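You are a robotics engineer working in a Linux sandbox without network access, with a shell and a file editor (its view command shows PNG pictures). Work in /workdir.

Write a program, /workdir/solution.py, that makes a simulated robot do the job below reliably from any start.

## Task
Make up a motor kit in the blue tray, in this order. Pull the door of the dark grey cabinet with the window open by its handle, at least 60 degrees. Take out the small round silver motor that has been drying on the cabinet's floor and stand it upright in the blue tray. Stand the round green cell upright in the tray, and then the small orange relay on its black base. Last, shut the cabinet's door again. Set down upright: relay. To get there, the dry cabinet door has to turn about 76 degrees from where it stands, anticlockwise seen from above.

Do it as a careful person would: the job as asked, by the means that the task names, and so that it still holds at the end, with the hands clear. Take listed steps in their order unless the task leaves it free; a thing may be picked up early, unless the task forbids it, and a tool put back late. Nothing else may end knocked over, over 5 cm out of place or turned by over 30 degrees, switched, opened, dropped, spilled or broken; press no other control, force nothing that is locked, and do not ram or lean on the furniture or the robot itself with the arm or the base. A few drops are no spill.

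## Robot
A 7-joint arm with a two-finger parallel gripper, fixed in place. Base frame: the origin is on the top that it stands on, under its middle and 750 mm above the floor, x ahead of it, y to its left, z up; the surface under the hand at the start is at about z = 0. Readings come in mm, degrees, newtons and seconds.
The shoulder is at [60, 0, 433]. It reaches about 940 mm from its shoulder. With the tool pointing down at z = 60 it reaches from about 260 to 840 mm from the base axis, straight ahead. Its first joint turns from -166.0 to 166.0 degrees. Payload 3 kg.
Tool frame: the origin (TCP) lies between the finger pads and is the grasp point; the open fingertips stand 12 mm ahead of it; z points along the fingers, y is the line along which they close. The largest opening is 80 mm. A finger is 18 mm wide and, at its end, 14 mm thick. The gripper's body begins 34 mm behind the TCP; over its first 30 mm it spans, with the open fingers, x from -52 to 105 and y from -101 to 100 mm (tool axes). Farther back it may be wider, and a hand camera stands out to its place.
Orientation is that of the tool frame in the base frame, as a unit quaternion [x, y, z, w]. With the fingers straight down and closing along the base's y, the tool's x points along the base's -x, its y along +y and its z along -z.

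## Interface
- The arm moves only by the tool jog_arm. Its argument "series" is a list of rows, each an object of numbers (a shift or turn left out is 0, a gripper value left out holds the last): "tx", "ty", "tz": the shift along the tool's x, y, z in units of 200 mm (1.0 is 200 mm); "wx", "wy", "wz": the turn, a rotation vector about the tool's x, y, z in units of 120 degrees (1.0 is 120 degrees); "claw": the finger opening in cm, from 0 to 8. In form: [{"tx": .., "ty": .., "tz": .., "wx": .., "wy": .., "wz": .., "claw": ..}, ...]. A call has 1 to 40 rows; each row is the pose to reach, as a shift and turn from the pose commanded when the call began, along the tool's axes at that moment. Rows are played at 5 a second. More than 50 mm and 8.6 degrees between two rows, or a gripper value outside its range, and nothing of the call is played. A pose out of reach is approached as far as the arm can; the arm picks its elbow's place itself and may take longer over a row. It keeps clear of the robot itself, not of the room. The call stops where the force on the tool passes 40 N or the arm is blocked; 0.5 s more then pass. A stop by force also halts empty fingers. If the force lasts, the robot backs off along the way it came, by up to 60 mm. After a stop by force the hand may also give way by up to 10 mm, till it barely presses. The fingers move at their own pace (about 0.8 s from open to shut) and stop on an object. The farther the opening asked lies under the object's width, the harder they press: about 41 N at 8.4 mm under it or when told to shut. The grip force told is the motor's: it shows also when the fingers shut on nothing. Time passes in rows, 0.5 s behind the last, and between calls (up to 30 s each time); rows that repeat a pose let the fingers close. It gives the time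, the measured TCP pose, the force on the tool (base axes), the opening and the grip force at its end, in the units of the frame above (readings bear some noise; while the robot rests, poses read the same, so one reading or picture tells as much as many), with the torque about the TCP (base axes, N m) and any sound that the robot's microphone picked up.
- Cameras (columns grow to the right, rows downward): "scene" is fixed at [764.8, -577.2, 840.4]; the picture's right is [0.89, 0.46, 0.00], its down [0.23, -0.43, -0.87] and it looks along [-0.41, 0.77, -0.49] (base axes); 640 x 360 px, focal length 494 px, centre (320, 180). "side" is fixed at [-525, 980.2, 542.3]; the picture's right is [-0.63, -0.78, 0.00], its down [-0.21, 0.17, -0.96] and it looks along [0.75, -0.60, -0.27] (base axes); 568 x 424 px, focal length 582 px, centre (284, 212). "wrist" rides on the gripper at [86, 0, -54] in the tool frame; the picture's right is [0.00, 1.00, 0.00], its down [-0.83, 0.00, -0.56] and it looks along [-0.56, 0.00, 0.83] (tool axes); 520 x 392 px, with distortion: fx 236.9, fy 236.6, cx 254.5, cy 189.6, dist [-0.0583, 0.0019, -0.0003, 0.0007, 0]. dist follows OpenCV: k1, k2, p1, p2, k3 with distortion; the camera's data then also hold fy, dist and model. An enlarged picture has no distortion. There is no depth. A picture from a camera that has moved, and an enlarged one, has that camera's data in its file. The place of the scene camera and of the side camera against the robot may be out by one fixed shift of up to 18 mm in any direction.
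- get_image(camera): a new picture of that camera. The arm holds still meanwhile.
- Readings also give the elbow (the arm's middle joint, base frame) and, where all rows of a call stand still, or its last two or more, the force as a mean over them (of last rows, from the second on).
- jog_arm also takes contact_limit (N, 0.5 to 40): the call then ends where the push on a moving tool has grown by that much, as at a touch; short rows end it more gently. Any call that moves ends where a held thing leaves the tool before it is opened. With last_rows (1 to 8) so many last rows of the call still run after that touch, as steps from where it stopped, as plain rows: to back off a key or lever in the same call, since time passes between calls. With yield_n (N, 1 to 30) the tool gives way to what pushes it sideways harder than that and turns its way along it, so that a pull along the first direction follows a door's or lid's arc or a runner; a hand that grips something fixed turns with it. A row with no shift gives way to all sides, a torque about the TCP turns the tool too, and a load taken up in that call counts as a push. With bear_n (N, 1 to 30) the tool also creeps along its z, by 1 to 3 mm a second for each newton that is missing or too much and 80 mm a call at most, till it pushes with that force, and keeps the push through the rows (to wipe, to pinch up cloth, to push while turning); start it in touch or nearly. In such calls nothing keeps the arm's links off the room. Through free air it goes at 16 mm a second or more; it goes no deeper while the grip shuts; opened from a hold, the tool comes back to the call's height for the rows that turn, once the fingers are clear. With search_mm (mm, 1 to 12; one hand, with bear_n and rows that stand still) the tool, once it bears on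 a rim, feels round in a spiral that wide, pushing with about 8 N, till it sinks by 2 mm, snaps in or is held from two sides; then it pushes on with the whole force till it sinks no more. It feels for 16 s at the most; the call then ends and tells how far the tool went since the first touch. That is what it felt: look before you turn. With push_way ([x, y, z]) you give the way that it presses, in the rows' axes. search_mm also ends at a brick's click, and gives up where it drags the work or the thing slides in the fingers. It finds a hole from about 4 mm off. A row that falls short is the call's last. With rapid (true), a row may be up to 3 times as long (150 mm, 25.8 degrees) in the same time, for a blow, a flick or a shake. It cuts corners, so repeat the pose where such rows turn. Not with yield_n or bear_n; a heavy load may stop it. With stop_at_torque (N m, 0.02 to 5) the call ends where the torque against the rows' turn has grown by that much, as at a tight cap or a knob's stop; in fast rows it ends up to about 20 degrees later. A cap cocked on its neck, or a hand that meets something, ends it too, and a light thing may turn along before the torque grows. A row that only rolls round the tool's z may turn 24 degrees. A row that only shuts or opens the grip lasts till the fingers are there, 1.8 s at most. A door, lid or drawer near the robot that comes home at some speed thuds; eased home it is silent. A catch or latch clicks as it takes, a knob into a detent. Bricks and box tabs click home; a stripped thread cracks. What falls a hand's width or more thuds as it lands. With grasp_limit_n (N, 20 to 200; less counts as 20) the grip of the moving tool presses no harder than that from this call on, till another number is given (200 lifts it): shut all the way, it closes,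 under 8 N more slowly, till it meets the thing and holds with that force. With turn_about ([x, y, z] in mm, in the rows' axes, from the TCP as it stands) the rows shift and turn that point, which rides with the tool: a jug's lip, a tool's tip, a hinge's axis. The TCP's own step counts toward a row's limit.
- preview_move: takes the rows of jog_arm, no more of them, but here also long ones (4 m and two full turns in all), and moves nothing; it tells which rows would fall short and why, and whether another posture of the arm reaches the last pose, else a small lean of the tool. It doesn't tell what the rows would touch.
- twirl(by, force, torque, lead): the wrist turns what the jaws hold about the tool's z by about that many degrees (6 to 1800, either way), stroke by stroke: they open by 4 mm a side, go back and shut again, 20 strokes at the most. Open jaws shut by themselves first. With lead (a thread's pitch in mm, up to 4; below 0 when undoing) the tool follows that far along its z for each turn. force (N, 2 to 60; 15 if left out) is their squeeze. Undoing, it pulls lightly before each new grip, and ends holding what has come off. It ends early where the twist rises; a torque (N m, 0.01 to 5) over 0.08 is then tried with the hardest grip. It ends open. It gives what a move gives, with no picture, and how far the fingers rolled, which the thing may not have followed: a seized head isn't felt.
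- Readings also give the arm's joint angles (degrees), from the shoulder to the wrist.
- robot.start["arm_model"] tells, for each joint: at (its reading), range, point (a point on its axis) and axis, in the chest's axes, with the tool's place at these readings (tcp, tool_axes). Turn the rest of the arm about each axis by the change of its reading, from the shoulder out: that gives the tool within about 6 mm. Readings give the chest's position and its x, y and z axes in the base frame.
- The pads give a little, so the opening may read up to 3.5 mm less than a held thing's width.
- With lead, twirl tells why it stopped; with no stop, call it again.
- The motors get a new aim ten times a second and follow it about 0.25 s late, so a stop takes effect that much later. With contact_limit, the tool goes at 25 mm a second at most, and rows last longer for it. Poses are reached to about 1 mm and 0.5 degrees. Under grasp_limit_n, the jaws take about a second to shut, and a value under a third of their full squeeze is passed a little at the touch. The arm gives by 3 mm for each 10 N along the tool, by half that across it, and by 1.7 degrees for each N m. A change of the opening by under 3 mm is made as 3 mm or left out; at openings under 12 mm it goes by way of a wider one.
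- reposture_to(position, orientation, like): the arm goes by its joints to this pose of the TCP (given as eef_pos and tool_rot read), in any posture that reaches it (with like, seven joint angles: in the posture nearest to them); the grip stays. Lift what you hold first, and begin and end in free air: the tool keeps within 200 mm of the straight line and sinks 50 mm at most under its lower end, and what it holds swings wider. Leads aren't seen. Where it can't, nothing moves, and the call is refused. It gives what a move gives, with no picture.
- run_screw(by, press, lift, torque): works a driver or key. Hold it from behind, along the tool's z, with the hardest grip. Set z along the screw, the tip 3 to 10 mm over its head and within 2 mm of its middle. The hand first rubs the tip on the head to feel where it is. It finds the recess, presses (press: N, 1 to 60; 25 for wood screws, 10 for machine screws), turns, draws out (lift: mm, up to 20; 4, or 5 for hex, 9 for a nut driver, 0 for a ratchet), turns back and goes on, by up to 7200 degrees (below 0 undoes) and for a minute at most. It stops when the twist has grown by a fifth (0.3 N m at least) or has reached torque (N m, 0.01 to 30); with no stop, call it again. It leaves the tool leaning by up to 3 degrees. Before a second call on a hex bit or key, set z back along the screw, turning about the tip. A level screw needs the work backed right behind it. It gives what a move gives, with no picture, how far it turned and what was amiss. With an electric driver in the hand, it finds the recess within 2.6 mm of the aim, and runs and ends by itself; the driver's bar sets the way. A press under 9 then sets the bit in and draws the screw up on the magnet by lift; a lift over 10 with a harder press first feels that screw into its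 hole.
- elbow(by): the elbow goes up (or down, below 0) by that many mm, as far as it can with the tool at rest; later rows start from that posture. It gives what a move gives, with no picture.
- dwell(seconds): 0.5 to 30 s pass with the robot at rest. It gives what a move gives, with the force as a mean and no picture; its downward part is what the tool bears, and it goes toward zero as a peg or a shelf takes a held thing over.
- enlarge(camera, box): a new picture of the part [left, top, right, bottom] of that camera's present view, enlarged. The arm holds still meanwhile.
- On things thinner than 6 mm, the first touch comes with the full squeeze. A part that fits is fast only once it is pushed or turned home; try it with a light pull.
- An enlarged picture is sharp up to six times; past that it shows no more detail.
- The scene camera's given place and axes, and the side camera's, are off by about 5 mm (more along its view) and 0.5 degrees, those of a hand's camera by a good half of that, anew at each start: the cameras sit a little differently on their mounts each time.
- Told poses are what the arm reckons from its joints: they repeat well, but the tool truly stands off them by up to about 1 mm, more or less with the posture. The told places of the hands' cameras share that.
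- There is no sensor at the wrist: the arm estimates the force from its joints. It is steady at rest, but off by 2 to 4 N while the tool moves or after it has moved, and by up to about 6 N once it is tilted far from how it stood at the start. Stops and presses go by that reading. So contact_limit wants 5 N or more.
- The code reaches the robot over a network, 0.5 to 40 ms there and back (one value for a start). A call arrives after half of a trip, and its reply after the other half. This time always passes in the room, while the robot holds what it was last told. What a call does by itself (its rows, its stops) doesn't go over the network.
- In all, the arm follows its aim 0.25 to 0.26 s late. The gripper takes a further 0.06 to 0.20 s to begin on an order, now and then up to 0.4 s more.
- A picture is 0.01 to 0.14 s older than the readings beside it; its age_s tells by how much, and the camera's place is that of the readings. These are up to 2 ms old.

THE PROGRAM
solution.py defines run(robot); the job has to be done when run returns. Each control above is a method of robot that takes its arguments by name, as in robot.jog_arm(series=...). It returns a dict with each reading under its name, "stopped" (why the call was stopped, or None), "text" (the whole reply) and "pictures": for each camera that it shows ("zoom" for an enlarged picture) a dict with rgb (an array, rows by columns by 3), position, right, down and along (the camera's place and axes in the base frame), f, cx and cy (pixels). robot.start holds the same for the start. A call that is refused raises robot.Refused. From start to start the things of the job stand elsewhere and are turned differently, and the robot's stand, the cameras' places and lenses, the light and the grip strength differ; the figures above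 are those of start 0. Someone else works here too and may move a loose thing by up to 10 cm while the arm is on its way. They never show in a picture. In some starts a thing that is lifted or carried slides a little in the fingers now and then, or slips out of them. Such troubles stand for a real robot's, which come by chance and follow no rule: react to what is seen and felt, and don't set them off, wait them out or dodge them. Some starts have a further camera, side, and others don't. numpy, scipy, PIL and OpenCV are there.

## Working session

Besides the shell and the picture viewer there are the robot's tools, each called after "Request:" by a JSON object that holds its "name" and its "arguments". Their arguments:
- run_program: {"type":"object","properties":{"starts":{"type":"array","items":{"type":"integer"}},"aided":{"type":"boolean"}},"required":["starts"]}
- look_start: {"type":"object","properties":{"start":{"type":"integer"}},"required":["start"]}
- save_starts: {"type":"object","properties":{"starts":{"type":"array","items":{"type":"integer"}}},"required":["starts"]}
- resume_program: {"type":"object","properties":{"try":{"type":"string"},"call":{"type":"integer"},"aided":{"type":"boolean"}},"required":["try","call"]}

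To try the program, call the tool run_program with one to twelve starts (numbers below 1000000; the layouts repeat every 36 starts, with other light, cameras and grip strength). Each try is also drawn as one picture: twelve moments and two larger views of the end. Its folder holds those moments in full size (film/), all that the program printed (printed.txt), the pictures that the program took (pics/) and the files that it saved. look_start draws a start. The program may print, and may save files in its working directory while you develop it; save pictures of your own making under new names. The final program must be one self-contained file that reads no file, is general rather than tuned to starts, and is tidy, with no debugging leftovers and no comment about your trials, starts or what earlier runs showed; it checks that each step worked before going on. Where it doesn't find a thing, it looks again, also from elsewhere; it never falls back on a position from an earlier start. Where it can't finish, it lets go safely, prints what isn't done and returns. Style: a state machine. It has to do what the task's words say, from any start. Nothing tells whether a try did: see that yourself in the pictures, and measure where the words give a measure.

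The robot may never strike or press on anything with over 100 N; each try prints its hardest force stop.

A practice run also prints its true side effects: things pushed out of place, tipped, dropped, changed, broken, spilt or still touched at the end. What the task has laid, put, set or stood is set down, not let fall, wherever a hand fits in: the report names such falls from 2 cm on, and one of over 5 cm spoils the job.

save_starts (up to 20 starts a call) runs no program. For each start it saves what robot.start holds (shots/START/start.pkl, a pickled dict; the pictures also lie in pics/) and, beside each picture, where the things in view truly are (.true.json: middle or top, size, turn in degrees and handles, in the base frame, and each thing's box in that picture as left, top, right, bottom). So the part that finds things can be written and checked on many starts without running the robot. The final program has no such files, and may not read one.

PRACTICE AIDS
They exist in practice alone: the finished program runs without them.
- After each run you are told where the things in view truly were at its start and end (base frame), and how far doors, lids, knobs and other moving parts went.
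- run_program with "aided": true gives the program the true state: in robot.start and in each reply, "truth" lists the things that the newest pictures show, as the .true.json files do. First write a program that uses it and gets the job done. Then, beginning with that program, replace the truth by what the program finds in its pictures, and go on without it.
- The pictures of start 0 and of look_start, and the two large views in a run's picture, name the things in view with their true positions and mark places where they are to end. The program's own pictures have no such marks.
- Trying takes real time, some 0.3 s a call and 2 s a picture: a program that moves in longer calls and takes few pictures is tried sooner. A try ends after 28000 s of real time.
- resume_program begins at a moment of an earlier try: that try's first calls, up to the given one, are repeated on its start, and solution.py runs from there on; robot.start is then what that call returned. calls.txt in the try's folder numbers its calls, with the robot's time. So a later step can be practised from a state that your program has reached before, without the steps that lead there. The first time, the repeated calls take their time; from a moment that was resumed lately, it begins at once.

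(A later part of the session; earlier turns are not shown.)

Request:
{"name": "run_program", "arguments": {"starts": [1820,2217,2616,3013,3410,3807,4205,4602,4999,5396,5794,6191]}}

```text
start 1820: the program ran to its end; ended at 348 s after 133 calls; force stops 0; side effects: none; picture: runs/024_start1820/film.png
truly, at the start (base frame, mm): dry cabinet door middle [515.0, -575.0, 250.0], turned to 0.0 degrees (shut 0.0, open 92.0); damp motor middle [573.0, -573.0, 125.0], turned 135.0 degrees; blue board tray top [469.0, -395.0, 3.0], turned -55.0 degrees; cell with a tab middle [210.0, -245.0, 25.0], turned 161.0 degrees; open relay middle [319.0, -435.0, 13.0], turned -100.0 degrees; test jig clamp lid middle [47.0, -377.0, 55.0], turned to -0.0 degrees (shut 0.0, open 100.0); power resistor middle [187.0, -413.0, 5.0], turned 131.0 degrees; test jig middle [42.0, -382.0, 20.0], turned 135.0 degrees; salvage board middle [262.0, -488.0, 7.0], turned 135.0 degrees; hot air wand middle [53.0, -689.0, 225.0], turned 135.0 degrees; lamp module middle [14.0, -226.0, 4.0], turned 135.0 degrees
truly, at the end (base frame, mm): dry cabinet door middle [515.0, -575.0, 250.0], turned to 0.0 degrees (shut 0.0, open 92.0); damp motor middle [481.0, -415.0, 28.0], turned 159.0 degrees; blue board tray top [469.0, -395.0, 3.0], turned -55.0 degrees; cell with a tab middle [494.0, -375.0, 28.0], turned 156.0 degrees; open relay middle [441.0, -358.0, 16.0], turned -68.0 degrees; blue board tray middle [469.0, -395.0, 15.0], turned -55.0 degrees; dry cabinet power switch middle [614.0, -480.0, 45.0], turned to -7.0 degrees (shut -7.0, open 7.0); amplifier board middle [339.0, -566.0, 7.0], turned 135.0 degrees; salvage board middle [262.0, -488.0, 7.0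], turned 135.0 degrees; dry cabinet middle [619.0, -682.0, 200.0], turned -135.0 degrees; power resistor middle [187.0, -413.0, 5.0], turned 131.0 degrees; sleeved cell pack middle [276.0, -643.0, 10.0], turned 135.0 degrees; circuit board middle [689.0, -654.0, 285.0], turned -135.0 degrees; washed board middle [191.0, -559.0, 1.0], turned 135.0 degrees; wire spool middle [583.0, -760.0, 307.0], turned -135.0 degrees; test jig clamp lid middle [47.0, -377.0, 55.0], turned to -0.0 degrees (shut 0.0, open 100.0)
truly, parts that move: dry cabinet door turns from 0 (shut) to 92 (open) degrees: 0 at the start, 0 to 75.5 on the way, 0 at the end; test jig clamp lid turns from 0 (shut) to 100 (open) degrees: -0 at the start, -0 to -0 on the way, -0 at the end; dry cabinet power switch turns from -7 (shut) to 7 (open) degrees: -7 at the start, -7 to -7 on the way, -7 at the end; hot air station heat knob turns from 0 (shut) to 120 (open) degrees: 0 at the start, 0 to 0 on the way, 0 at the end; power supply power switch turns from -7 (shut) to 7 (open) degrees: -7 at the start, -7 to -7 on the way, -7 at the end; power supply voltage knob turns from 0 (shut) to 180 (open) degrees: 0 at the start, 0 to 0 on the way, 0 at the end; hot air station power switch turns from -7 (shut) to 7 (open) degrees: -7 at the start, -7 to -7 on the way, -7 at the end; soldering station heat knob turns from 0 (shut) to 120 (open) degrees: 0 at the start, 0 to 0 on the way, 0 at the end
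pick: the cell is no longer where it was
The kit stands in the tray and the door is shut.

start 2217: the program ran to its end; ended at 389 s after 150 calls; force stops 0; side effects: none; picture: runs/024_start2217/film.png
truly, at the start (base frame, mm): dry cabinet door middle [671.0, -42.0, 250.0], turned to 0.0 degrees (shut 0.0, open 92.0); damp motor middle [710.0, 0.0, 125.0], turned -180.0 degrees; blue board tray top [585.0, -17.0, 3.0], turned -105.0 degrees; cell with a tab middle [353.0, 85.0, 25.0], turned 128.0 degrees; open relay middle [289.0, 56.0, 13.0], turned -45.0 degrees; hot air wand middle [425.0, -450.0, 225.0], turned -180.0 degrees; hot air wand lead middle [364.0, -467.0, 119.0]; soldering iron middle [683.0, -452.0, 223.0], turned -180.0 degrees; hot air station heat knob middle [427.0, -378.0, 60.0], turned to 0.0 degrees (shut 0.0, open 120.0); hot air station middle [455.0, -470.0, 100.0], turned -180.0 degrees; hot air station power switch middle [507.0, -383.0, 40.0], turned to -7.0 degrees (shut -7.0, open 7.0); test jig clamp lid middle [200.0, -233.0, 55.0], turned to -0.0 degrees (shut 0.0, open 100.0); soldering iron lead middle [626.0, -467.0, 118.0]; washed board middle [430.0, -260.0, 1.0], turned 180.0 degrees; power supply power switch middle [237.0, -383.0, 40.0], turned to -7.0 degrees (shut -7.0, open 7.0); salvage board middle [430.0, -160.0, 7.0], turned 180.0 degrees
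truly, at the end (base frame, mm): dry cabinet door middle [671.0, -42.0, 250.0], turned to 0.0 degrees (shut 0.0, open 92.0); damp motor middle [591.0, 3.0, 28.0], turned 141.0 degrees; blue board tray top [585.0, -17.0, 3.0], turned -105.0 degrees; cell with a tab middle [548.0, -30.0, 28.0], turned -51.0 degrees; open relay middle [608.0, -47.0, 16.0], turned -16.0 degrees; blue board tray middle [585.0, -17.0, 15.0], turned -105.0 degrees; dry cabinet power switch middle [673.0, 95.0, 45.0], turned to -7.0 degrees (shut -7.0, open 7.0); amplifier board middle [540.0, -160.0, 7.0], turned 180.0 degrees; salvage board middle [430.0, -160.0, 7.0], turned 180.0 degrees; dry cabinet middle [820.0, -45.0, 200.0], turned -90.0 degrees; sleeved cell pack middle [550.0, -260.0, 10.0], turned 180.0 degrees; circuit board middle [850.0, 25.0, 285.0], turned -90.0 degrees; washed board middle [430.0, -260.0, 1.0], turned 180.0 degrees; power resistor middle [325.0, -160.0, 5.0], turned 176.0 degrees; wire spool middle [850.0, -125.0, 307.0], turned -90.0 degrees; hot air station power switch middle [507.0, -383.0, 40.0], turned to -7.0 degrees (shut -7.0, open 7.0)
truly, parts that move: dry cabinet door turns from 0 (shut) to 92 (open) degrees: 0 at the start, 0 to 76.1 on the way, 0 at the end; hot air station heat knob turns from 0 (shut) to 120 (open) degrees: 0 at the start, 0 to 0 on the way, 0 at the end; hot air station power switch turns from -7 (shut) to 7 (open) degrees: -7 at the start, -7 to -7 on the way, -7 at the end; test jig clamp lid turns from 0 (shut) to 100 (open) degrees: -0 at the start, -0 to -0 on the way, -0 at the end; power supply power switch turns from -7 (shut) to 7 (open) degrees: -7 at the start, -7 to -7 on the way, -7 at the end; dry cabinet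 power switch turns from -7 (shut) to 7 (open) degrees: -7 at the start, -7 to -7 on the way, -7 at the end; power supply voltage knob turns from 0 (shut) to 180 (open) degrees: 0 at the start, 0 to 0 on the way, 0 at the end; soldering station heat knob turns from 0 (shut) to 120 (open) degrees: 0 at the start, 0 to 0 on the way, 0 at the end
carry: what the jaws held has slipped
pick: the cell is no longer where it was
The kit stands in the tray and the door is shut.

start 2616: the program ran to its end; ended at 427 s after 152 calls; force stops 0; side effects: none; picture: runs/024_start2616/film.png
truly, at the start (base frame, mm): dry cabinet door middle [671.0, -42.0, 250.0], turned to 0.0 degrees (shut 0.0, open 92.0); damp motor middle [710.0, 0.0, 125.0], turned 180.0 degrees; blue board tray top [467.0, 67.0, 3.0], turned -65.0 degrees; cell with a tab middle [209.0, -135.0, 25.0], turned -127.0 degrees; open relay middle [311.0, -31.0, 13.0], turned 47.0 degrees; blue board tray middle [467.0, 67.0, 15.0], turned -65.0 degrees
truly, at the end (base frame, mm): dry cabinet door middle [671.0, -42.0, 250.0], turned to 0.0 degrees (shut 0.0, open 92.0); damp motor middle [476.0, 47.0, 28.0], turned -134.0 degrees; blue board tray top [467.0, 67.0, 3.0], turned -65.0 degrees; cell with a tab middle [442.0, 55.0, 28.0], turned 38.0 degrees; open relay middle [485.0, 99.0, 16.0], turned 41.0 degrees; blue board tray middle [467.0, 67.0, 15.0], turned -65.0 degrees; dry cabinet power switch middle [673.0, 95.0, 45.0], turned to -7.0 degrees (shut -7.0, open 7.0); amplifier board middle [540.0, -160.0, 7.0], turned 180.0 degrees; salvage board middle [430.0, -160.0, 7.0], turned 180.0 degrees; power resistor middle [325.0, -160.0, 5.0], turned 176.0 degrees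; dry cabinet middle [820.0, -45.0, 200.0], turned -90.0 degrees; sleeved cell pack middle [550.0, -260.0, 10.0], turned 180.0 degrees; washed board middle [430.0, -260.0, 1.0], turned 180.0 degrees; test jig clamp lid middle [200.0, -233.0, 55.0], turned to -0.0 degrees (shut 0.0, open 100.0); wire spool middle [850.0, -125.0, 307.0], turned -90.0 degrees; test jig middle [200.0, -240.0, 20.0], turned 180.0 degrees
truly, parts that move: dry cabinet door turns from 0 (shut) to 92 (open) degrees: 0 at the start, 0 to 87.9 on the way, 0 at the end; dry cabinet power switch turns from -7 (shut) to 7 (open) degrees: -7 at the start, -7 to -7 on the way, -7 at the end; hot air station heat knob turns from 0 (shut) to 120 (open) degrees: 0 at the start, 0 to 0 on the way, 0 at the end; test jig clamp lid turns from 0 (shut) to 100 (open) degrees: -0 at the start, -0 to -0 on the way, -0 at the end; power supply power switch turns from -7 (shut) to 7 (open) degrees: -7 at the start, -7 to -7 on the way, -7 at the end; power supply voltage knob turns from 0 (shut) to 180 (open) degrees: 0 at the start, 0 to 0 on the way, 0 at the end; hot air station power switch turns from -7 (shut) to 7 (open) degrees: -7 at the start, -7 to -7 on the way, -7 at the end; soldering station heat knob turns from 0 (shut) to 120 (open) degrees: 0 at the start, 0 to 0 on the way, 0 at the end
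pick: there is no free way for the arm
pick: the cell is no longer where it was
The kit stands in the tray and the door is shut.

start 3013: the program ran to its end; ended at 326 s after 125 calls; force stops 0; side effects: none; picture: runs/024_start3013/film.png
truly, at the start (base frame, mm): dry cabinet door middle [771.0, -42.0, 250.0], turned to 0.0 degrees (shut 0.0, open 92.0); damp motor middle [810.0, 0.0, 125.0], turned 180.0 degrees; blue board tray top [629.0, -28.0, 3.0], turned 87.0 degrees; cell with a tab middle [282.0, 20.0, 25.0], turned 29.0 degrees; open relay middle [286.0, 69.0, 13.0], turned -71.0 degrees; hot air wand middle [525.0, -450.0, 225.0], turned -180.0 degrees; test jig clamp lid middle [300.0, -233.0, 55.0], turned to -0.0 degrees (shut 0.0, open 100.0); black meter probe middle [131.0, -450.0, 170.0], turned -179.0 degrees; hot air wand lead middle [463.0, -467.0, 119.0]; power supply voltage knob middle [270.0, -378.0, 52.0], turned to 0.0 degrees (shut 0.0, open 180.0); test jig middle [300.0, -240.0, 20.0], turned 180.0 degrees; power supply power switch middle [337.0, -383.0, 40.0], turned to -7.0 degrees (shut -7.0, open 7.0)
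truly, at the end (base frame, mm): dry cabinet door middle [771.0, -42.0, 250.0], turned to 0.0 degrees (shut 0.0, open 92.0); damp motor middle [630.0, -5.0, 28.0], turned 139.0 degrees; blue board tray top [629.0, -28.0, 3.0], turned 87.0 degrees; cell with a tab middle [597.0, -26.0, 28.0], turned -48.0 degrees; open relay middle [627.0, -73.0, 16.0], turned -78.0 degrees; blue board tray middle [629.0, -28.0, 15.0], turned 87.0 degrees; dry cabinet power switch middle [773.0, 95.0, 45.0], turned to -7.0 degrees (shut -7.0, open 7.0); amplifier board middle [640.0, -160.0, 7.0], turned 180.0 degrees; salvage board middle [530.0, -160.0, 7.0], turned 180.0 degrees; dry cabinet middle [920.0, -45.0, 200.0], turned -90.0 degrees; sleeved cell pack middle [650.0, -260.0, 10.0], turned 180.0 degrees; power resistor middle [425.0, -160.0, 5.0], turned 176.0 degrees; washed board middle [530.0, -260.0, 1.0], turned 180.0 degrees; wire spool middle [950.0, -125.0, 307.0], turned -90.0 degrees; hot air station power switch middle [607.0, -384.0, 40.0], turned to -7.0 degrees (shut -7.0, open 7.0); hot air station heat knob middle [527.0, -379.0, 60.0], turned to 0.0 degrees (shut 0.0, open 120.0)
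truly, parts that move: dry cabinet door turns from 0 (shut) to 92 (open) degrees: 0 at the start, 0 to 75.8 on the way, 0 at the end; test jig clamp lid turns from 0 (shut) to 100 (open) degrees: -0 at the start, -0 to -0 on the way, -0 at the end; power supply voltage knob turns from 0 (shut) to 180 (open) degrees: 0 at the start, 0 to 0 on the way, 0 at the end; power supply power switch turns from -7 (shut) to 7 (open) degrees: -7 at the start, -7 to -7 on the way, -7 at the end; dry cabinet power switch turns from -7 (shut) to 7 (open) degrees: -7 at the start, -7 to -7 on the way, -7 at the end; hot air station heat knob turns from 0 (shut) to 120 (open) degrees: 0 at the start, 0 to 0 on the way, 0 at the end; hot air station power switch turns from -7 (shut) to 7 (open) degrees: -7 at the start, -7 to -7 on the way, -7 at the end; soldering station heat knob turns from 0 (shut) to 120 (open) degrees: 0 at the start, 0 to 0 on the way, 0 at the end
The kit stands in the tray and the door is shut.

start 3410: the program ran to its end; ended at 322 s after 128 calls; force stops 0; side effects: none; picture: runs/024_start3410/film.png
truly, at the start (base frame, mm): dry cabinet door middle [575.0, 515.0, 250.0], turned to 0.0 degrees (shut 0.0, open 92.0); damp motor middle [573.0, 573.0, 125.0], turned -135.0 degrees; blue board tray top [393.0, 451.0, 3.0], turned -44.0 degrees; cell with a tab middle [280.0, 218.0, 25.0], turned 92.0 degrees; open relay middle [217.0, 327.0, 13.0], turned 118.0 degrees; hot air wand middle [689.0, 53.0, 225.0], turned -135.0 degrees; hot air wand lead middle [658.0, -2.0, 119.0]; black meter probe middle [411.0, -225.0, 170.0], turned -134.0 degrees; hot air station heat knob middle [640.0, 105.0, 60.0], turned to 0.0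 degrees (shut 0.0, open 120.0); power supply power switch middle [509.0, -33.0, 40.0], turned to -7.0 degrees (shut -7.0, open 7.0); power supply middle [527.0, -138.0, 65.0], turned -135.0 degrees; power supply voltage knob middle [458.0, -77.0, 52.0], turned to 0.0 degrees (shut 0.0, open 180.0); hot air station middle [725.0, 60.0, 100.0], turned -135.0 degrees; test jig clamp lid middle [377.0, 47.0, 55.0], turned to -0.0 degrees (shut 0.0, open 100.0); hot air station plug middle [797.0, -97.0, 125.0], turned -135.0 degrees; soldering iron middle [873.0, 234.0, 223.0], turned -135.0 degrees
truly, at the end (base frame, mm): dry cabinet door middle [575.0, 515.0, 250.0], turned to 0.0 degrees (shut 0.0, open 92.0); damp motor middle [413.0, 435.0, 28.0], turned -179.0 degrees; blue board tray top [393.0, 451.0, 3.0], turned -44.0 degrees; cell with a tab middle [373.0, 431.0, 28.0], turned 152.0 degrees; open relay middle [362.0, 480.0, 16.0], turned 120.0 degrees; blue board tray middle [393.0, 451.0, 15.0], turned -44.0 degrees; dry cabinet power switch middle [480.0, 614.0, 45.0], turned to -7.0 degrees (shut -7.0, open 7.0); amplifier board middle [566.0, 339.0, 7.0], turned -135.0 degrees; salvage board middle [488.0, 262.0, 7.0], turned -135.0 degrees; power resistor middle [413.0, 187.0, 5.0], turned -139.0 degrees; dry cabinet middle [682.0, 619.0, 200.0], turned -45.0 degrees; sleeved cell pack middle [643.0, 276.0, 10.0], turned -135.0 degrees; circuit board middle [654.0, 689.0, 285.0], turned -45.0 degrees; washed board middle [559.0, 191.0, 1.0], turned -135.0 degrees; wire spool middle [760.0, 583.0, 307.0], turned -45.0 degrees; test jig clamp lid middle [377.0, 47.0, 55.0], turned to -0.0 degrees (shut 0.0, open 100.0)
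truly, parts that move: dry cabinet door turns from 0 (shut) to 92 (open) degrees: 0 at the start, 0 to 76.1 on the way, 0 at the end; hot air station heat knob turns from 0 (shut) to 120 (open) degrees: 0 at the start, 0 to 0 on the way, 0 at the end; power supply power switch turns from -7 (shut) to 7 (open) degrees: -7 at the start, -7 to -7 on the way, -7 at the end; power supply voltage knob turns from 0 (shut) to 180 (open) degrees: 0 at the start, 0 to 0 on the way, 0 at the end; test jig clamp lid turns from 0 (shut) to 100 (open) degrees: -0 at the start, -0 to -0 on the way, -0 at the end; dry cabinet power switch turns from -7 (shut) to 7 (open) degrees: -7 at the start, -7 to -7 on the way, -7 at the end; hot air station power switch turns from -7 (shut) to 7 (open) degrees: -7 at the start, -7 to -7 on the way, -7 at the end; soldering station heat knob turns from 0 (shut) to 120 (open) degrees: 0 at the start, 0 to 0 on the way, 0 at the end
The kit stands in the tray and the door is shut.

start 3807: the program ran to its end; ended at 381 s after 160 calls; force stops 0; side effects: none; picture: runs/024_start3807/film.png
truly, at the start (base frame, mm): dry cabinet door middle [621.0, -42.0, 250.0], turned to 0.0 degrees (shut 0.0, open 92.0); damp motor middle [660.0, 0.0, 125.0], turned 180.0 degrees; blue board tray top [484.0, 63.0, 3.0], turned -5.0 degrees; cell with a tab middle [331.0, -33.0, 25.0], turned -168.0 degrees; open relay middle [348.0, 120.0, 13.0], turned 22.0 degrees; dry cabinet power switch middle [623.0, 95.0, 45.0], turned to -7.0 degrees (shut -7.0, open 7.0); blue board tray middle [484.0, 63.0, 15.0], turned -5.0 degrees; circuit board middle [800.0, 25.0, 285.0], turned -90.0 degrees
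truly, at the end (base frame, mm): dry cabinet door middle [621.0, -42.0, 250.0], turned to 0.0 degrees (shut 0.0, open 92.0); damp motor middle [504.0, 64.0, 28.0], turned 106.0 degrees; blue board tray top [481.0, 64.0, 3.0], turned -5.0 degrees; cell with a tab middle [462.0, 96.0, 28.0], turned 144.0 degrees; open relay middle [453.0, 34.0, 16.0], turned -111.0 degrees; blue board tray middle [481.0, 64.0, 15.0], turned -5.0 degrees; dry cabinet power switch middle [623.0, 95.0, 45.0], turned to -7.0 degrees (shut -7.0, open 7.0); amplifier board middle [490.0, -160.0, 7.0], turned 180.0 degrees; dry cabinet middle [770.0, -45.0, 200.0], turned -90.0 degrees; salvage board middle [380.0, -160.0, 7.0], turned 180.0 degrees; power resistor middle [275.0, -160.0, 5.0], turned 176.0 degrees; wire spool middle [800.0, -125.0, 307.0], turned -90.0 degrees; sleeved cell pack middle [500.0, -260.0, 10.0], turned 180.0 degrees; washed board middle [380.0, -260.0, 1.0], turned 180.0 degrees
truly, parts that move: dry cabinet door turns from 0 (shut) to 92 (open) degrees: 0 at the start, 0 to 76.2 on the way, 0 at the end; dry cabinet power switch turns from -7 (shut) to 7 (open) degrees: -7 at the start, -7 to -7 on the way, -7 at the end; hot air station heat knob turns from 0 (shut) to 120 (open) degrees: 0 at the start, 0 to 0 on the way, 0 at the end; hot air station power switch turns from -7 (shut) to 7 (open) degrees: -7 at the start, -7 to -7 on the way, -7 at the end; test jig clamp lid turns from 0 (shut) to 100 (open) degrees: -0 at the start, -0 to -0 on the way, -0 at the end; soldering station heat knob turns from 0 (shut) to 120 (open) degrees: 0 at the start, 0 to 0 on the way, 0 at the end; soldering station power switch turns from -7 (shut) to 7 (open) degrees: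 -7 at the start, -7 to -7 on the way, -7 at the end; power supply power switch turns from -7 (shut) to 7 (open) degrees: -7 at the start, -7 to -7 on the way, -7 at the end
carry: what the jaws held has slipped
The kit stands in the tray and the door is shut.

start 4205: the program ran to its end; ended at 325 s after 128 calls; force stops 0; side effects: none; picture: runs/024_start4205/film.png
truly, at the start (base frame, mm): dry cabinet door middle [574.0, 516.0, 250.0], turned to 0.0 degrees (shut 0.0, open 92.0); damp motor middle [573.0, 573.0, 125.0], turned -135.0 degrees; blue board tray top [429.0, 541.0, 3.0], turned 147.0 degrees; cell with a tab middle [345.0, 464.0, 25.0], turned 161.0 degrees; open relay middle [258.0, 169.0, 13.0], turned 54.0 degrees; hot air wand middle [689.0, 53.0, 225.0], turned -135.0 degrees; test jig clamp lid middle [377.0, 47.0, 55.0], turned to -0.0 degrees (shut 0.0, open 100.0); test jig middle [382.0, 42.0, 20.0], turned -135.0 degrees; power resistor middle [413.0, 187.0, 5.0], turned -139.0 degrees; hot air wand lead middle [658.0, -2.0, 119.0]
truly, at the end (base frame, mm): dry cabinet door middle [574.0, 516.0, 250.0], turned to 0.0 degrees (shut 0.0, open 92.0); damp motor middle [452.0, 529.0, 28.0], turned -135.0 degrees; blue board tray top [429.0, 541.0, 3.0], turned 147.0 degrees; cell with a tab middle [413.0, 515.0, 28.0], turned 132.0 degrees; open relay middle [391.0, 566.0, 16.0], turned 71.0 degrees; blue board tray middle [429.0, 541.0, 15.0], turned 147.0 degrees; dry cabinet power switch middle [479.0, 614.0, 45.0], turned to -7.0 degrees (shut -7.0, open 7.0); amplifier board middle [566.0, 340.0, 7.0], turned -135.0 degrees; circuit board middle [654.0, 690.0, 285.0], turned -45.0 degrees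; dry cabinet middle [682.0, 619.0, 200.0], turned -45.0 degrees; salvage board middle [488.0, 262.0, 7.0], turned -135.0 degrees; power resistor middle [413.0, 187.0, 5.0], turned -139.0 degrees; sleeved cell pack middle [643.0, 276.0, 10.0], turned -135.0 degrees; washed board middle [559.0, 191.0, 1.0], turned -135.0 degrees
truly, parts that move: dry cabinet door turns from 0 (shut) to 92 (open) degrees: 0 at the start, 0 to 76 on the way, 0 at the end; test jig clamp lid turns from 0 (shut) to 100 (open) degrees: -0 at the start, -0 to -0 on the way, -0 at the end; dry cabinet power switch turns from -7 (shut) to 7 (open) degrees: -7 at the start, -7 to -7 on the way, -7 at the end; hot air station heat knob turns from 0 (shut) to 120 (open) degrees: 0 at the start, 0 to 0 on the way, 0 at the end; power supply power switch turns from -7 (shut) to 7 (open) degrees: -7 at the start, -7 to -7 on the way, -7 at the end; hot air station power switch turns from -7 (shut) to 7 (open) degrees: -7 at the start, -7 to -7 on the way, -7 at the end; soldering station heat knob turns from 0 (shut) to 120 (open) degrees: 0 at the start, 0 to 0 on the way, 0 at the end; soldering station power switch turns from -7 (shut) to 7 (open) degrees: -7 at the start, -7 to -7 on the way, -7 at the end
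The kit stands in the tray and the door is shut.

start 4602: the program ran to its end; ended at 309 s after 118 calls; force stops 0; side effects: none; picture: runs/024_start4602/film.png
truly, at the start (base frame, mm): dry cabinet door middle [574.0, 516.0, 250.0], turned to 0.0 degrees (shut 0.0, open 92.0); damp motor middle [573.0, 573.0, 125.0], turned -135.0 degrees; blue board tray top [477.0, 457.0, 3.0], turned -72.0 degrees; cell with a tab middle [256.0, 274.0, 25.0], turned -53.0 degrees; open relay middle [375.0, 335.0, 13.0], turned 133.0 degrees
truly, at the end (base frame, mm): dry cabinet door middle [574.0, 516.0, 250.0], turned to 0.0 degrees (shut 0.0, open 92.0); damp motor middle [441.0, 472.0, 28.0], turned -178.0 degrees; blue board tray top [477.0, 457.0, 3.0], turned -72.0 degrees; cell with a tab middle [491.0, 414.0, 28.0], turned -52.0 degrees; open relay middle [500.0, 490.0, 16.0], turned -148.0 degrees; blue board tray middle [477.0, 457.0, 15.0], turned -72.0 degrees; dry cabinet power switch middle [479.0, 614.0, 45.0], turned to -7.0 degrees (shut -7.0, open 7.0); amplifier board middle [566.0, 340.0, 7.0], turned -135.0 degrees; salvage board middle [488.0, 262.0, 7.0], turned -135.0 degrees; sleeved cell pack middle [643.0, 276.0, 10.0], turned -135.0 degrees; dry cabinet middle [682.0, 619.0, 200.0], turned -45.0 degrees; power resistor middle [413.0, 187.0, 5.0], turned -139.0 degrees; washed board middle [559.0, 191.0, 1.0], turned -135.0 degrees; wire spool middle [760.0, 584.0, 307.0], turned -45.0 degrees; hot air station power switch middle [700.0, 158.0, 40.0], turned to -7.0 degrees (shut -7.0, open 7.0); hot air station heat knob middle [640.0, 105.0, 60.0], turned to 0.0 degrees (shut 0.0, open 120.0)
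truly, parts that move: dry cabinet door turns from 0 (shut) to 92 (open) degrees: 0 at the start, 0 to 76 on the way, 0 at the end; dry cabinet power switch turns from -7 (shut) to 7 (open) degrees: -7 at the start, -7 to -7 on the way, -7 at the end; hot air station heat knob turns from 0 (shut) to 120 (open) degrees: 0 at the start, 0 to 0 on the way, 0 at the end; test jig clamp lid turns from 0 (shut) to 100 (open) degrees: -0 at the start, -0 to -0 on the way, -0 at the end; power supply power switch turns from -7 (shut) to 7 (open) degrees: -7 at the start, -7 to -7 on the way, -7 at the end; power supply voltage knob turns from 0 (shut) to 180 (open) degrees: 0 at the start, 0 to 0 on the way, 0 at the end; hot air station power switch turns from -7 (shut) to 7 (open) degrees: -7 at the start, -7 to -7 on the way, -7 at the end; soldering station heat knob turns from 0 (shut) to 120 (open) degrees: 0 at the start, 0 to 0 on the way, 0 at the end
The kit stands in the tray and the door is shut.

start 4999: the program ran to its end; ended at 401 s after 125 calls; force stops 0; side effects: none; picture: runs/024_start4999/film.png
truly, at the start (base frame, mm): dry cabinet door middle [445.0, -504.0, 250.0], turned to 0.0 degrees (shut 0.0, open 92.0); damp motor middle [502.0, -502.0, 125.0], turned 135.0 degrees; blue board tray top [356.0, -382.0, 3.0], turned 42.0 degrees; cell with a tab middle [38.0, -247.0, 25.0], turned 19.0 degrees; open relay middle [491.0, -349.0, 13.0], turned 94.0 degrees; hot air wand middle [-18.0, -619.0, 225.0], turned 135.0 degrees; hot air wand lead middle [-73.0, -587.0, 119.0]; black meter probe middle [-296.0, -341.0, 170.0], turned 136.0 degrees; test jig clamp lid middle [-23.0, -306.0, 55.0], turned to -0.0 degrees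 (shut 0.0, open 100.0); power supply voltage knob middle [-147.0, -388.0, 52.0], turned to 0.0 degrees (shut 0.0, open 180.0); power supply power switch middle [-103.0, -439.0, 40.0], turned to -7.0 degrees (shut -7.0, open 7.0); hot air station heat knob middle [34.0, -569.0, 60.0], turned to 0.0 degrees (shut 0.0, open 120.0); power supply middle [-209.0, -456.0, 65.0], turned 135.0 degrees; test jig middle [-28.0, -311.0, 20.0], turned 135.0 degrees
truly, at the end (base frame, mm): dry cabinet door middle [445.0, -504.0, 250.0], turned to 0.0 degrees (shut 0.0, open 92.0); damp motor middle [373.0, -366.0, 28.0], turned 75.0 degrees; blue board tray top [356.0, -382.0, 3.0], turned 42.0 degrees; cell with a tab middle [38.0, -247.0, 25.0], turned 19.0 degrees; open relay middle [361.0, -420.0, 16.0], turned 117.0 degrees; blue board tray middle [356.0, -382.0, 15.0], turned 42.0 degrees; dry cabinet power switch middle [543.0, -409.0, 45.0], turned to -7.0 degrees (shut -7.0, open 7.0); amplifier board middle [269.0, -495.0, 7.0], turned 135.0 degrees; salvage board middle [191.0, -417.0, 7.0], turned 135.0 degrees; dry cabinet middle [548.0, -612.0, 200.0], turned -135.0 degrees; sleeved cell pack middle [205.0, -573.0, 10.0], turned 135.0 degrees; power resistor middle [117.0, -343.0, 5.0], turned 131.0 degrees; washed board middle [120.0, -488.0, 1.0], turned 135.0 degrees; circuit board middle [619.0, -583.0, 285.0], turned -135.0 degrees; soldering station heat knob middle [222.0, -757.0, 60.0], turned to 0.0 degrees (shut 0.0, open 120.0); test jig clamp lid middle [-23.0, -306.0, 55.0], turned to -0.0 degrees (shut 0.0, open 100.0)
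truly, parts that move: dry cabinet door turns from 0 (shut) to 92 (open) degrees: 0 at the start, 0 to 75.9 on the way, 0 at the end; test jig clamp lid turns from 0 (shut) to 100 (open) degrees: -0 at the start, -0 to -0 on the way, -0 at the end; power supply voltage knob turns from 0 (shut) to 180 (open) degrees: 0 at the start, 0 to 0 on the way, 0 at the end; power supply power switch turns from -7 (shut) to 7 (open) degrees: -7 at the start, -7 to -7 on the way, -7 at the end; hot air station heat knob turns from 0 (shut) to 120 (open) degrees: 0 at the start, 0 to 0 on the way, 0 at the end; dry cabinet power switch turns from -7 (shut) to 7 (open) degrees: -7 at the start, -7 to -7 on the way, -7 at the end; hot air station power switch turns from -7 (shut) to 7 (open) degrees: -7 at the start, -7 to -7 on the way, -7 at the end; soldering station heat knob turns from 0 (shut) to 120 (open) degrees: 0 at the start, 0 to 0 on the way, 0 at the end
roll: the cell is out of reach
roll: the cell is out of reach
roll: the cell is out of reach
Not done: the cell does not stand in the tray.

start 5396: the program ran to its end; ended at 455 s after 176 calls; force stops 0; side effects: none; picture: runs/024_start5396/film.png
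truly, at the start (base frame, mm): dry cabinet door middle [574.0, 516.0, 250.0], turned to 0.0 degrees (shut 0.0, open 92.0); damp motor middle [573.0, 573.0, 125.0], turned -135.0 degrees; blue board tray top [491.0, 426.0, 3.0], turned -131.0 degrees; cell with a tab middle [265.0, 351.0, 25.0], turned 113.0 degrees; open relay middle [194.0, 292.0, 13.0], turned 74.0 degrees
truly, at the end (base frame, mm): dry cabinet door middle [574.0, 516.0, 250.0], turned to 0.0 degrees (shut 0.0, open 92.0); damp motor middle [455.0, 426.0, 28.0], turned 168.0 degrees; blue board tray top [491.0, 426.0, 3.0], turned -131.0 degrees; cell with a tab middle [497.0, 387.0, 28.0], turned 132.0 degrees; open relay middle [505.0, 441.0, 16.0], turned -130.0 degrees; blue board tray middle [491.0, 426.0, 15.0], turned -131.0 degrees; amplifier board middle [566.0, 340.0, 7.0], turned -135.0 degrees; salvage board middle [488.0, 262.0, 7.0], turned -135.0 degrees; dry cabinet power switch middle [479.0, 614.0, 45.0], turned to -7.0 degrees (shut -7.0, open 7.0); sleeved cell pack middle [643.0, 276.0, 10.0], turned -135.0 degrees; power resistor middle [413.0, 187.0, 5.0], turned -139.0 degrees; washed board middle [559.0, 191.0, 1.0], turned -135.0 degrees; dry cabinet middle [682.0, 619.0, 200.0], turned -45.0 degrees; hot air station power switch middle [700.0, 158.0, 40.0], turned to -7.0 degrees (shut -7.0, open 7.0); wire spool middle [760.0, 584.0, 307.0], turned -45.0 degrees; hot air station heat knob middle [640.0, 105.0, 60.0], turned to 0.0 degrees (shut 0.0, open 120.0)
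truly, parts that move: dry cabinet door turns from 0 (shut) to 92 (open) degrees: 0 at the start, 0 to 75.7 on the way, 0 at the end; dry cabinet power switch turns from -7 (shut) to 7 (open) degrees: -7 at the start, -7 to -7 on the way, -7 at the end; hot air station heat knob turns from 0 (shut) to 120 (open) degrees: 0 at the start, 0 to 0 on the way, 0 at the end; test jig clamp lid turns from 0 (shut) to 100 (open) degrees: -0 at the start, -0 to -0 on the way, -0 at the end; power supply power switch turns from -7 (shut) to 7 (open) degrees: -7 at the start, -7 to -7 on the way, -7 at the end; power supply voltage knob turns from 0 (shut) to 180 (open) degrees: 0 at the start, 0 to 0 on the way, 0 at the end; hot air station power switch turns from -7 (shut) to 7 (open) degrees: -7 at the start, -7 to -7 on the way, -7 at the end; soldering station heat knob turns from 0 (shut) to 120 (open) degrees: 0 at the start, 0 to 0 on the way, 0 at the end
pick: the motor is no longer where it was
pick: what the jaws held has slipped
The kit stands in the tray and the door is shut.

start 5794: the program ran to its end; ended at 328 s after 124 calls; force stops 0; side effects: none; picture: runs/024_start5794/film.png
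truly, at the start (base frame, mm): dry cabinet door middle [574.0, 516.0, 250.0], turned to 0.0 degrees (shut 0.0, open 92.0); damp motor middle [573.0, 573.0, 125.0], turned -135.0 degrees; blue board tray top [402.0, 467.0, 3.0], turned -55.0 degrees; cell with a tab middle [372.0, 156.0, 25.0], turned -8.0 degrees; open relay middle [203.0, 285.0, 13.0], turned 151.0 degrees; hot air wand middle [689.0, 53.0, 225.0], turned -135.0 degrees; test jig clamp lid middle [377.0, 47.0, 55.0], turned to -0.0 degrees (shut 0.0, open 100.0); black meter probe middle [411.0, -225.0, 170.0], turned -134.0 degrees
truly, at the end (base frame, mm): dry cabinet door middle [574.0, 516.0, 250.0], turned to 0.0 degrees (shut 0.0, open 92.0); damp motor middle [414.0, 447.0, 28.0], turned -164.0 degrees; blue board tray top [402.0, 467.0, 3.0], turned -55.0 degrees; cell with a tab middle [364.0, 469.0, 28.0], turned 58.0 degrees; open relay middle [413.0, 504.0, 16.0], turned -131.0 degrees; blue board tray middle [402.0, 467.0, 15.0], turned -55.0 degrees; dry cabinet power switch middle [479.0, 614.0, 45.0], turned to -7.0 degrees (shut -7.0, open 7.0); amplifier board middle [566.0, 340.0, 7.0], turned -135.0 degrees; salvage board middle [488.0, 262.0, 7.0], turned -135.0 degrees; dry cabinet middle [682.0, 619.0, 200.0], turned -45.0 degrees; power resistor middle [413.0, 187.0, 5.0], turned -139.0 degrees; circuit board middle [654.0, 690.0, 285.0], turned -45.0 degrees; sleeved cell pack middle [643.0, 276.0, 10.0], turned -135.0 degrees; washed board middle [559.0, 191.0, 1.0], turned -135.0 degrees; wire spool middle [760.0, 584.0, 307.0], turned -45.0 degrees
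truly, parts that move: dry cabinet door turns from 0 (shut) to 92 (open) degrees: 0 at the start, 0 to 76.4 on the way, 0 at the end; test jig clamp lid turns from 0 (shut) to 100 (open) degrees: -0 at the start, -0 to -0 on the way, -0 at the end; dry cabinet power switch turns from -7 (shut) to 7 (open) degrees: -7 at the start, -7 to -7 on the way, -7 at the end; hot air station heat knob turns from 0 (shut) to 120 (open) degrees: 0 at the start, 0 to 0 on the way, 0 at the end; soldering station heat knob turns from 0 (shut) to 120 (open) degrees: 0 at the start, 0 to 0 on the way, 0 at the end; hot air station power switch turns from -7 (shut) to 7 (open) degrees: -7 at the start, -7 to -7 on the way, -7 at the end; power supply power switch turns from -7 (shut) to 7 (open) degrees: -7 at the start, -7 to -7 on the way, -7 at the end; power supply voltage knob turns from 0 (shut) to 180 (open) degrees: 0 at the start, 0 to 0 on the way, 0 at the end
The kit stands in the tray and the door is shut.

start 6191: the program ran to its end; ended at 322 s after 124 calls; force stops 0; side effects: none; picture: runs/024_start6191/film.png
truly, at the start (base frame, mm): dry cabinet door middle [671.0, -42.0, 250.0], turned to 0.0 degrees (shut 0.0, open 92.0); damp motor middle [710.0, 0.0, 125.0], turned 180.0 degrees; blue board tray top [564.0, -9.0, 3.0], turned 49.0 degrees; cell with a tab middle [356.0, -15.0, 25.0], turned 98.0 degrees; open relay middle [287.0, 84.0, 13.0], turned 107.0 degrees; hot air wand middle [425.0, -450.0, 225.0], turned -180.0 degrees; hot air wand lead middle [363.0, -467.0, 119.0]; soldering iron middle [683.0, -452.0, 223.0], turned -180.0 degrees; hot air station heat knob middle [427.0, -379.0, 60.0], turned to 0.0 degrees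 (shut 0.0, open 120.0); hot air station middle [455.0, -470.0, 100.0], turned 180.0 degrees; hot air station power switch middle [507.0, -383.0, 40.0], turned to -7.0 degrees (shut -7.0, open 7.0); test jig clamp lid middle [200.0, -233.0, 55.0], turned to -0.0 degrees (shut 0.0, open 100.0); power supply power switch middle [237.0, -383.0, 40.0], turned to -7.0 degrees (shut -7.0, open 7.0)
truly, at the end (base frame, mm): dry cabinet door middle [671.0, -42.0, 250.0], turned to 0.0 degrees (shut 0.0, open 92.0); damp motor middle [583.0, 9.0, 28.0], turned 129.0 degrees; blue board tray top [564.0, -9.0, 3.0], turned 49.0 degrees; cell with a tab middle [542.0, 12.0, 28.0], turned 152.0 degrees; open relay middle [570.0, -45.0, 16.0], turned 120.0 degrees; blue board tray middle [564.0, -9.0, 15.0], turned 49.0 degrees; dry cabinet power switch middle [673.0, 95.0, 45.0], turned to -7.0 degrees (shut -7.0, open 7.0); amplifier board middle [540.0, -160.0, 7.0], turned 180.0 degrees; salvage board middle [430.0, -160.0, 7.0], turned 180.0 degrees; dry cabinet middle [820.0, -45.0, 200.0], turned -90.0 degrees; sleeved cell pack middle [550.0, -260.0, 10.0], turned 180.0 degrees; power resistor middle [325.0, -160.0, 5.0], turned 176.0 degrees; washed board middle [430.0, -260.0, 1.0], turned 180.0 degrees; wire spool middle [850.0, -125.0, 307.0], turned -90.0 degrees; hot air station power switch middle [507.0, -383.0, 40.0], turned to -7.0 degrees (shut -7.0, open 7.0); hot air station heat knob middle [427.0, -379.0, 60.0], turned to 0.0 degrees (shut 0.0, open 120.0)
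truly, parts that move: dry cabinet door turns from 0 (shut) to 92 (open) degrees: 0 at the start, 0 to 76.1 on the way, 0 at the end; hot air station heat knob turns from 0 (shut) to 120 (open) degrees: 0 at the start, 0 to 0 on the way, 0 at the end; hot air station power switch turns from -7 (shut) to 7 (open) degrees: -7 at the start, -7 to -7 on the way, -7 at the end; test jig clamp lid turns from 0 (shut) to 100 (open) degrees: -0 at the start, -0 to -0 on the way, -0 at the end; power supply power switch turns from -7 (shut) to 7 (open) degrees: -7 at the start, -7 to -7 on the way, -7 at the end; dry cabinet power switch turns from -7 (shut) to 7 (open) degrees: -7 at the start, -7 to -7 on the way, -7 at the end; power supply voltage knob turns from 0 (shut) to 180 (open) degrees: 0 at the start, 0 to 0 on the way, 0 at the end; soldering station heat knob turns from 0 (shut) to 120 (open) degrees: 0 at the start, 0 to 0 on the way, 0 at the end
The kit stands in the tray and the door is shut.
```

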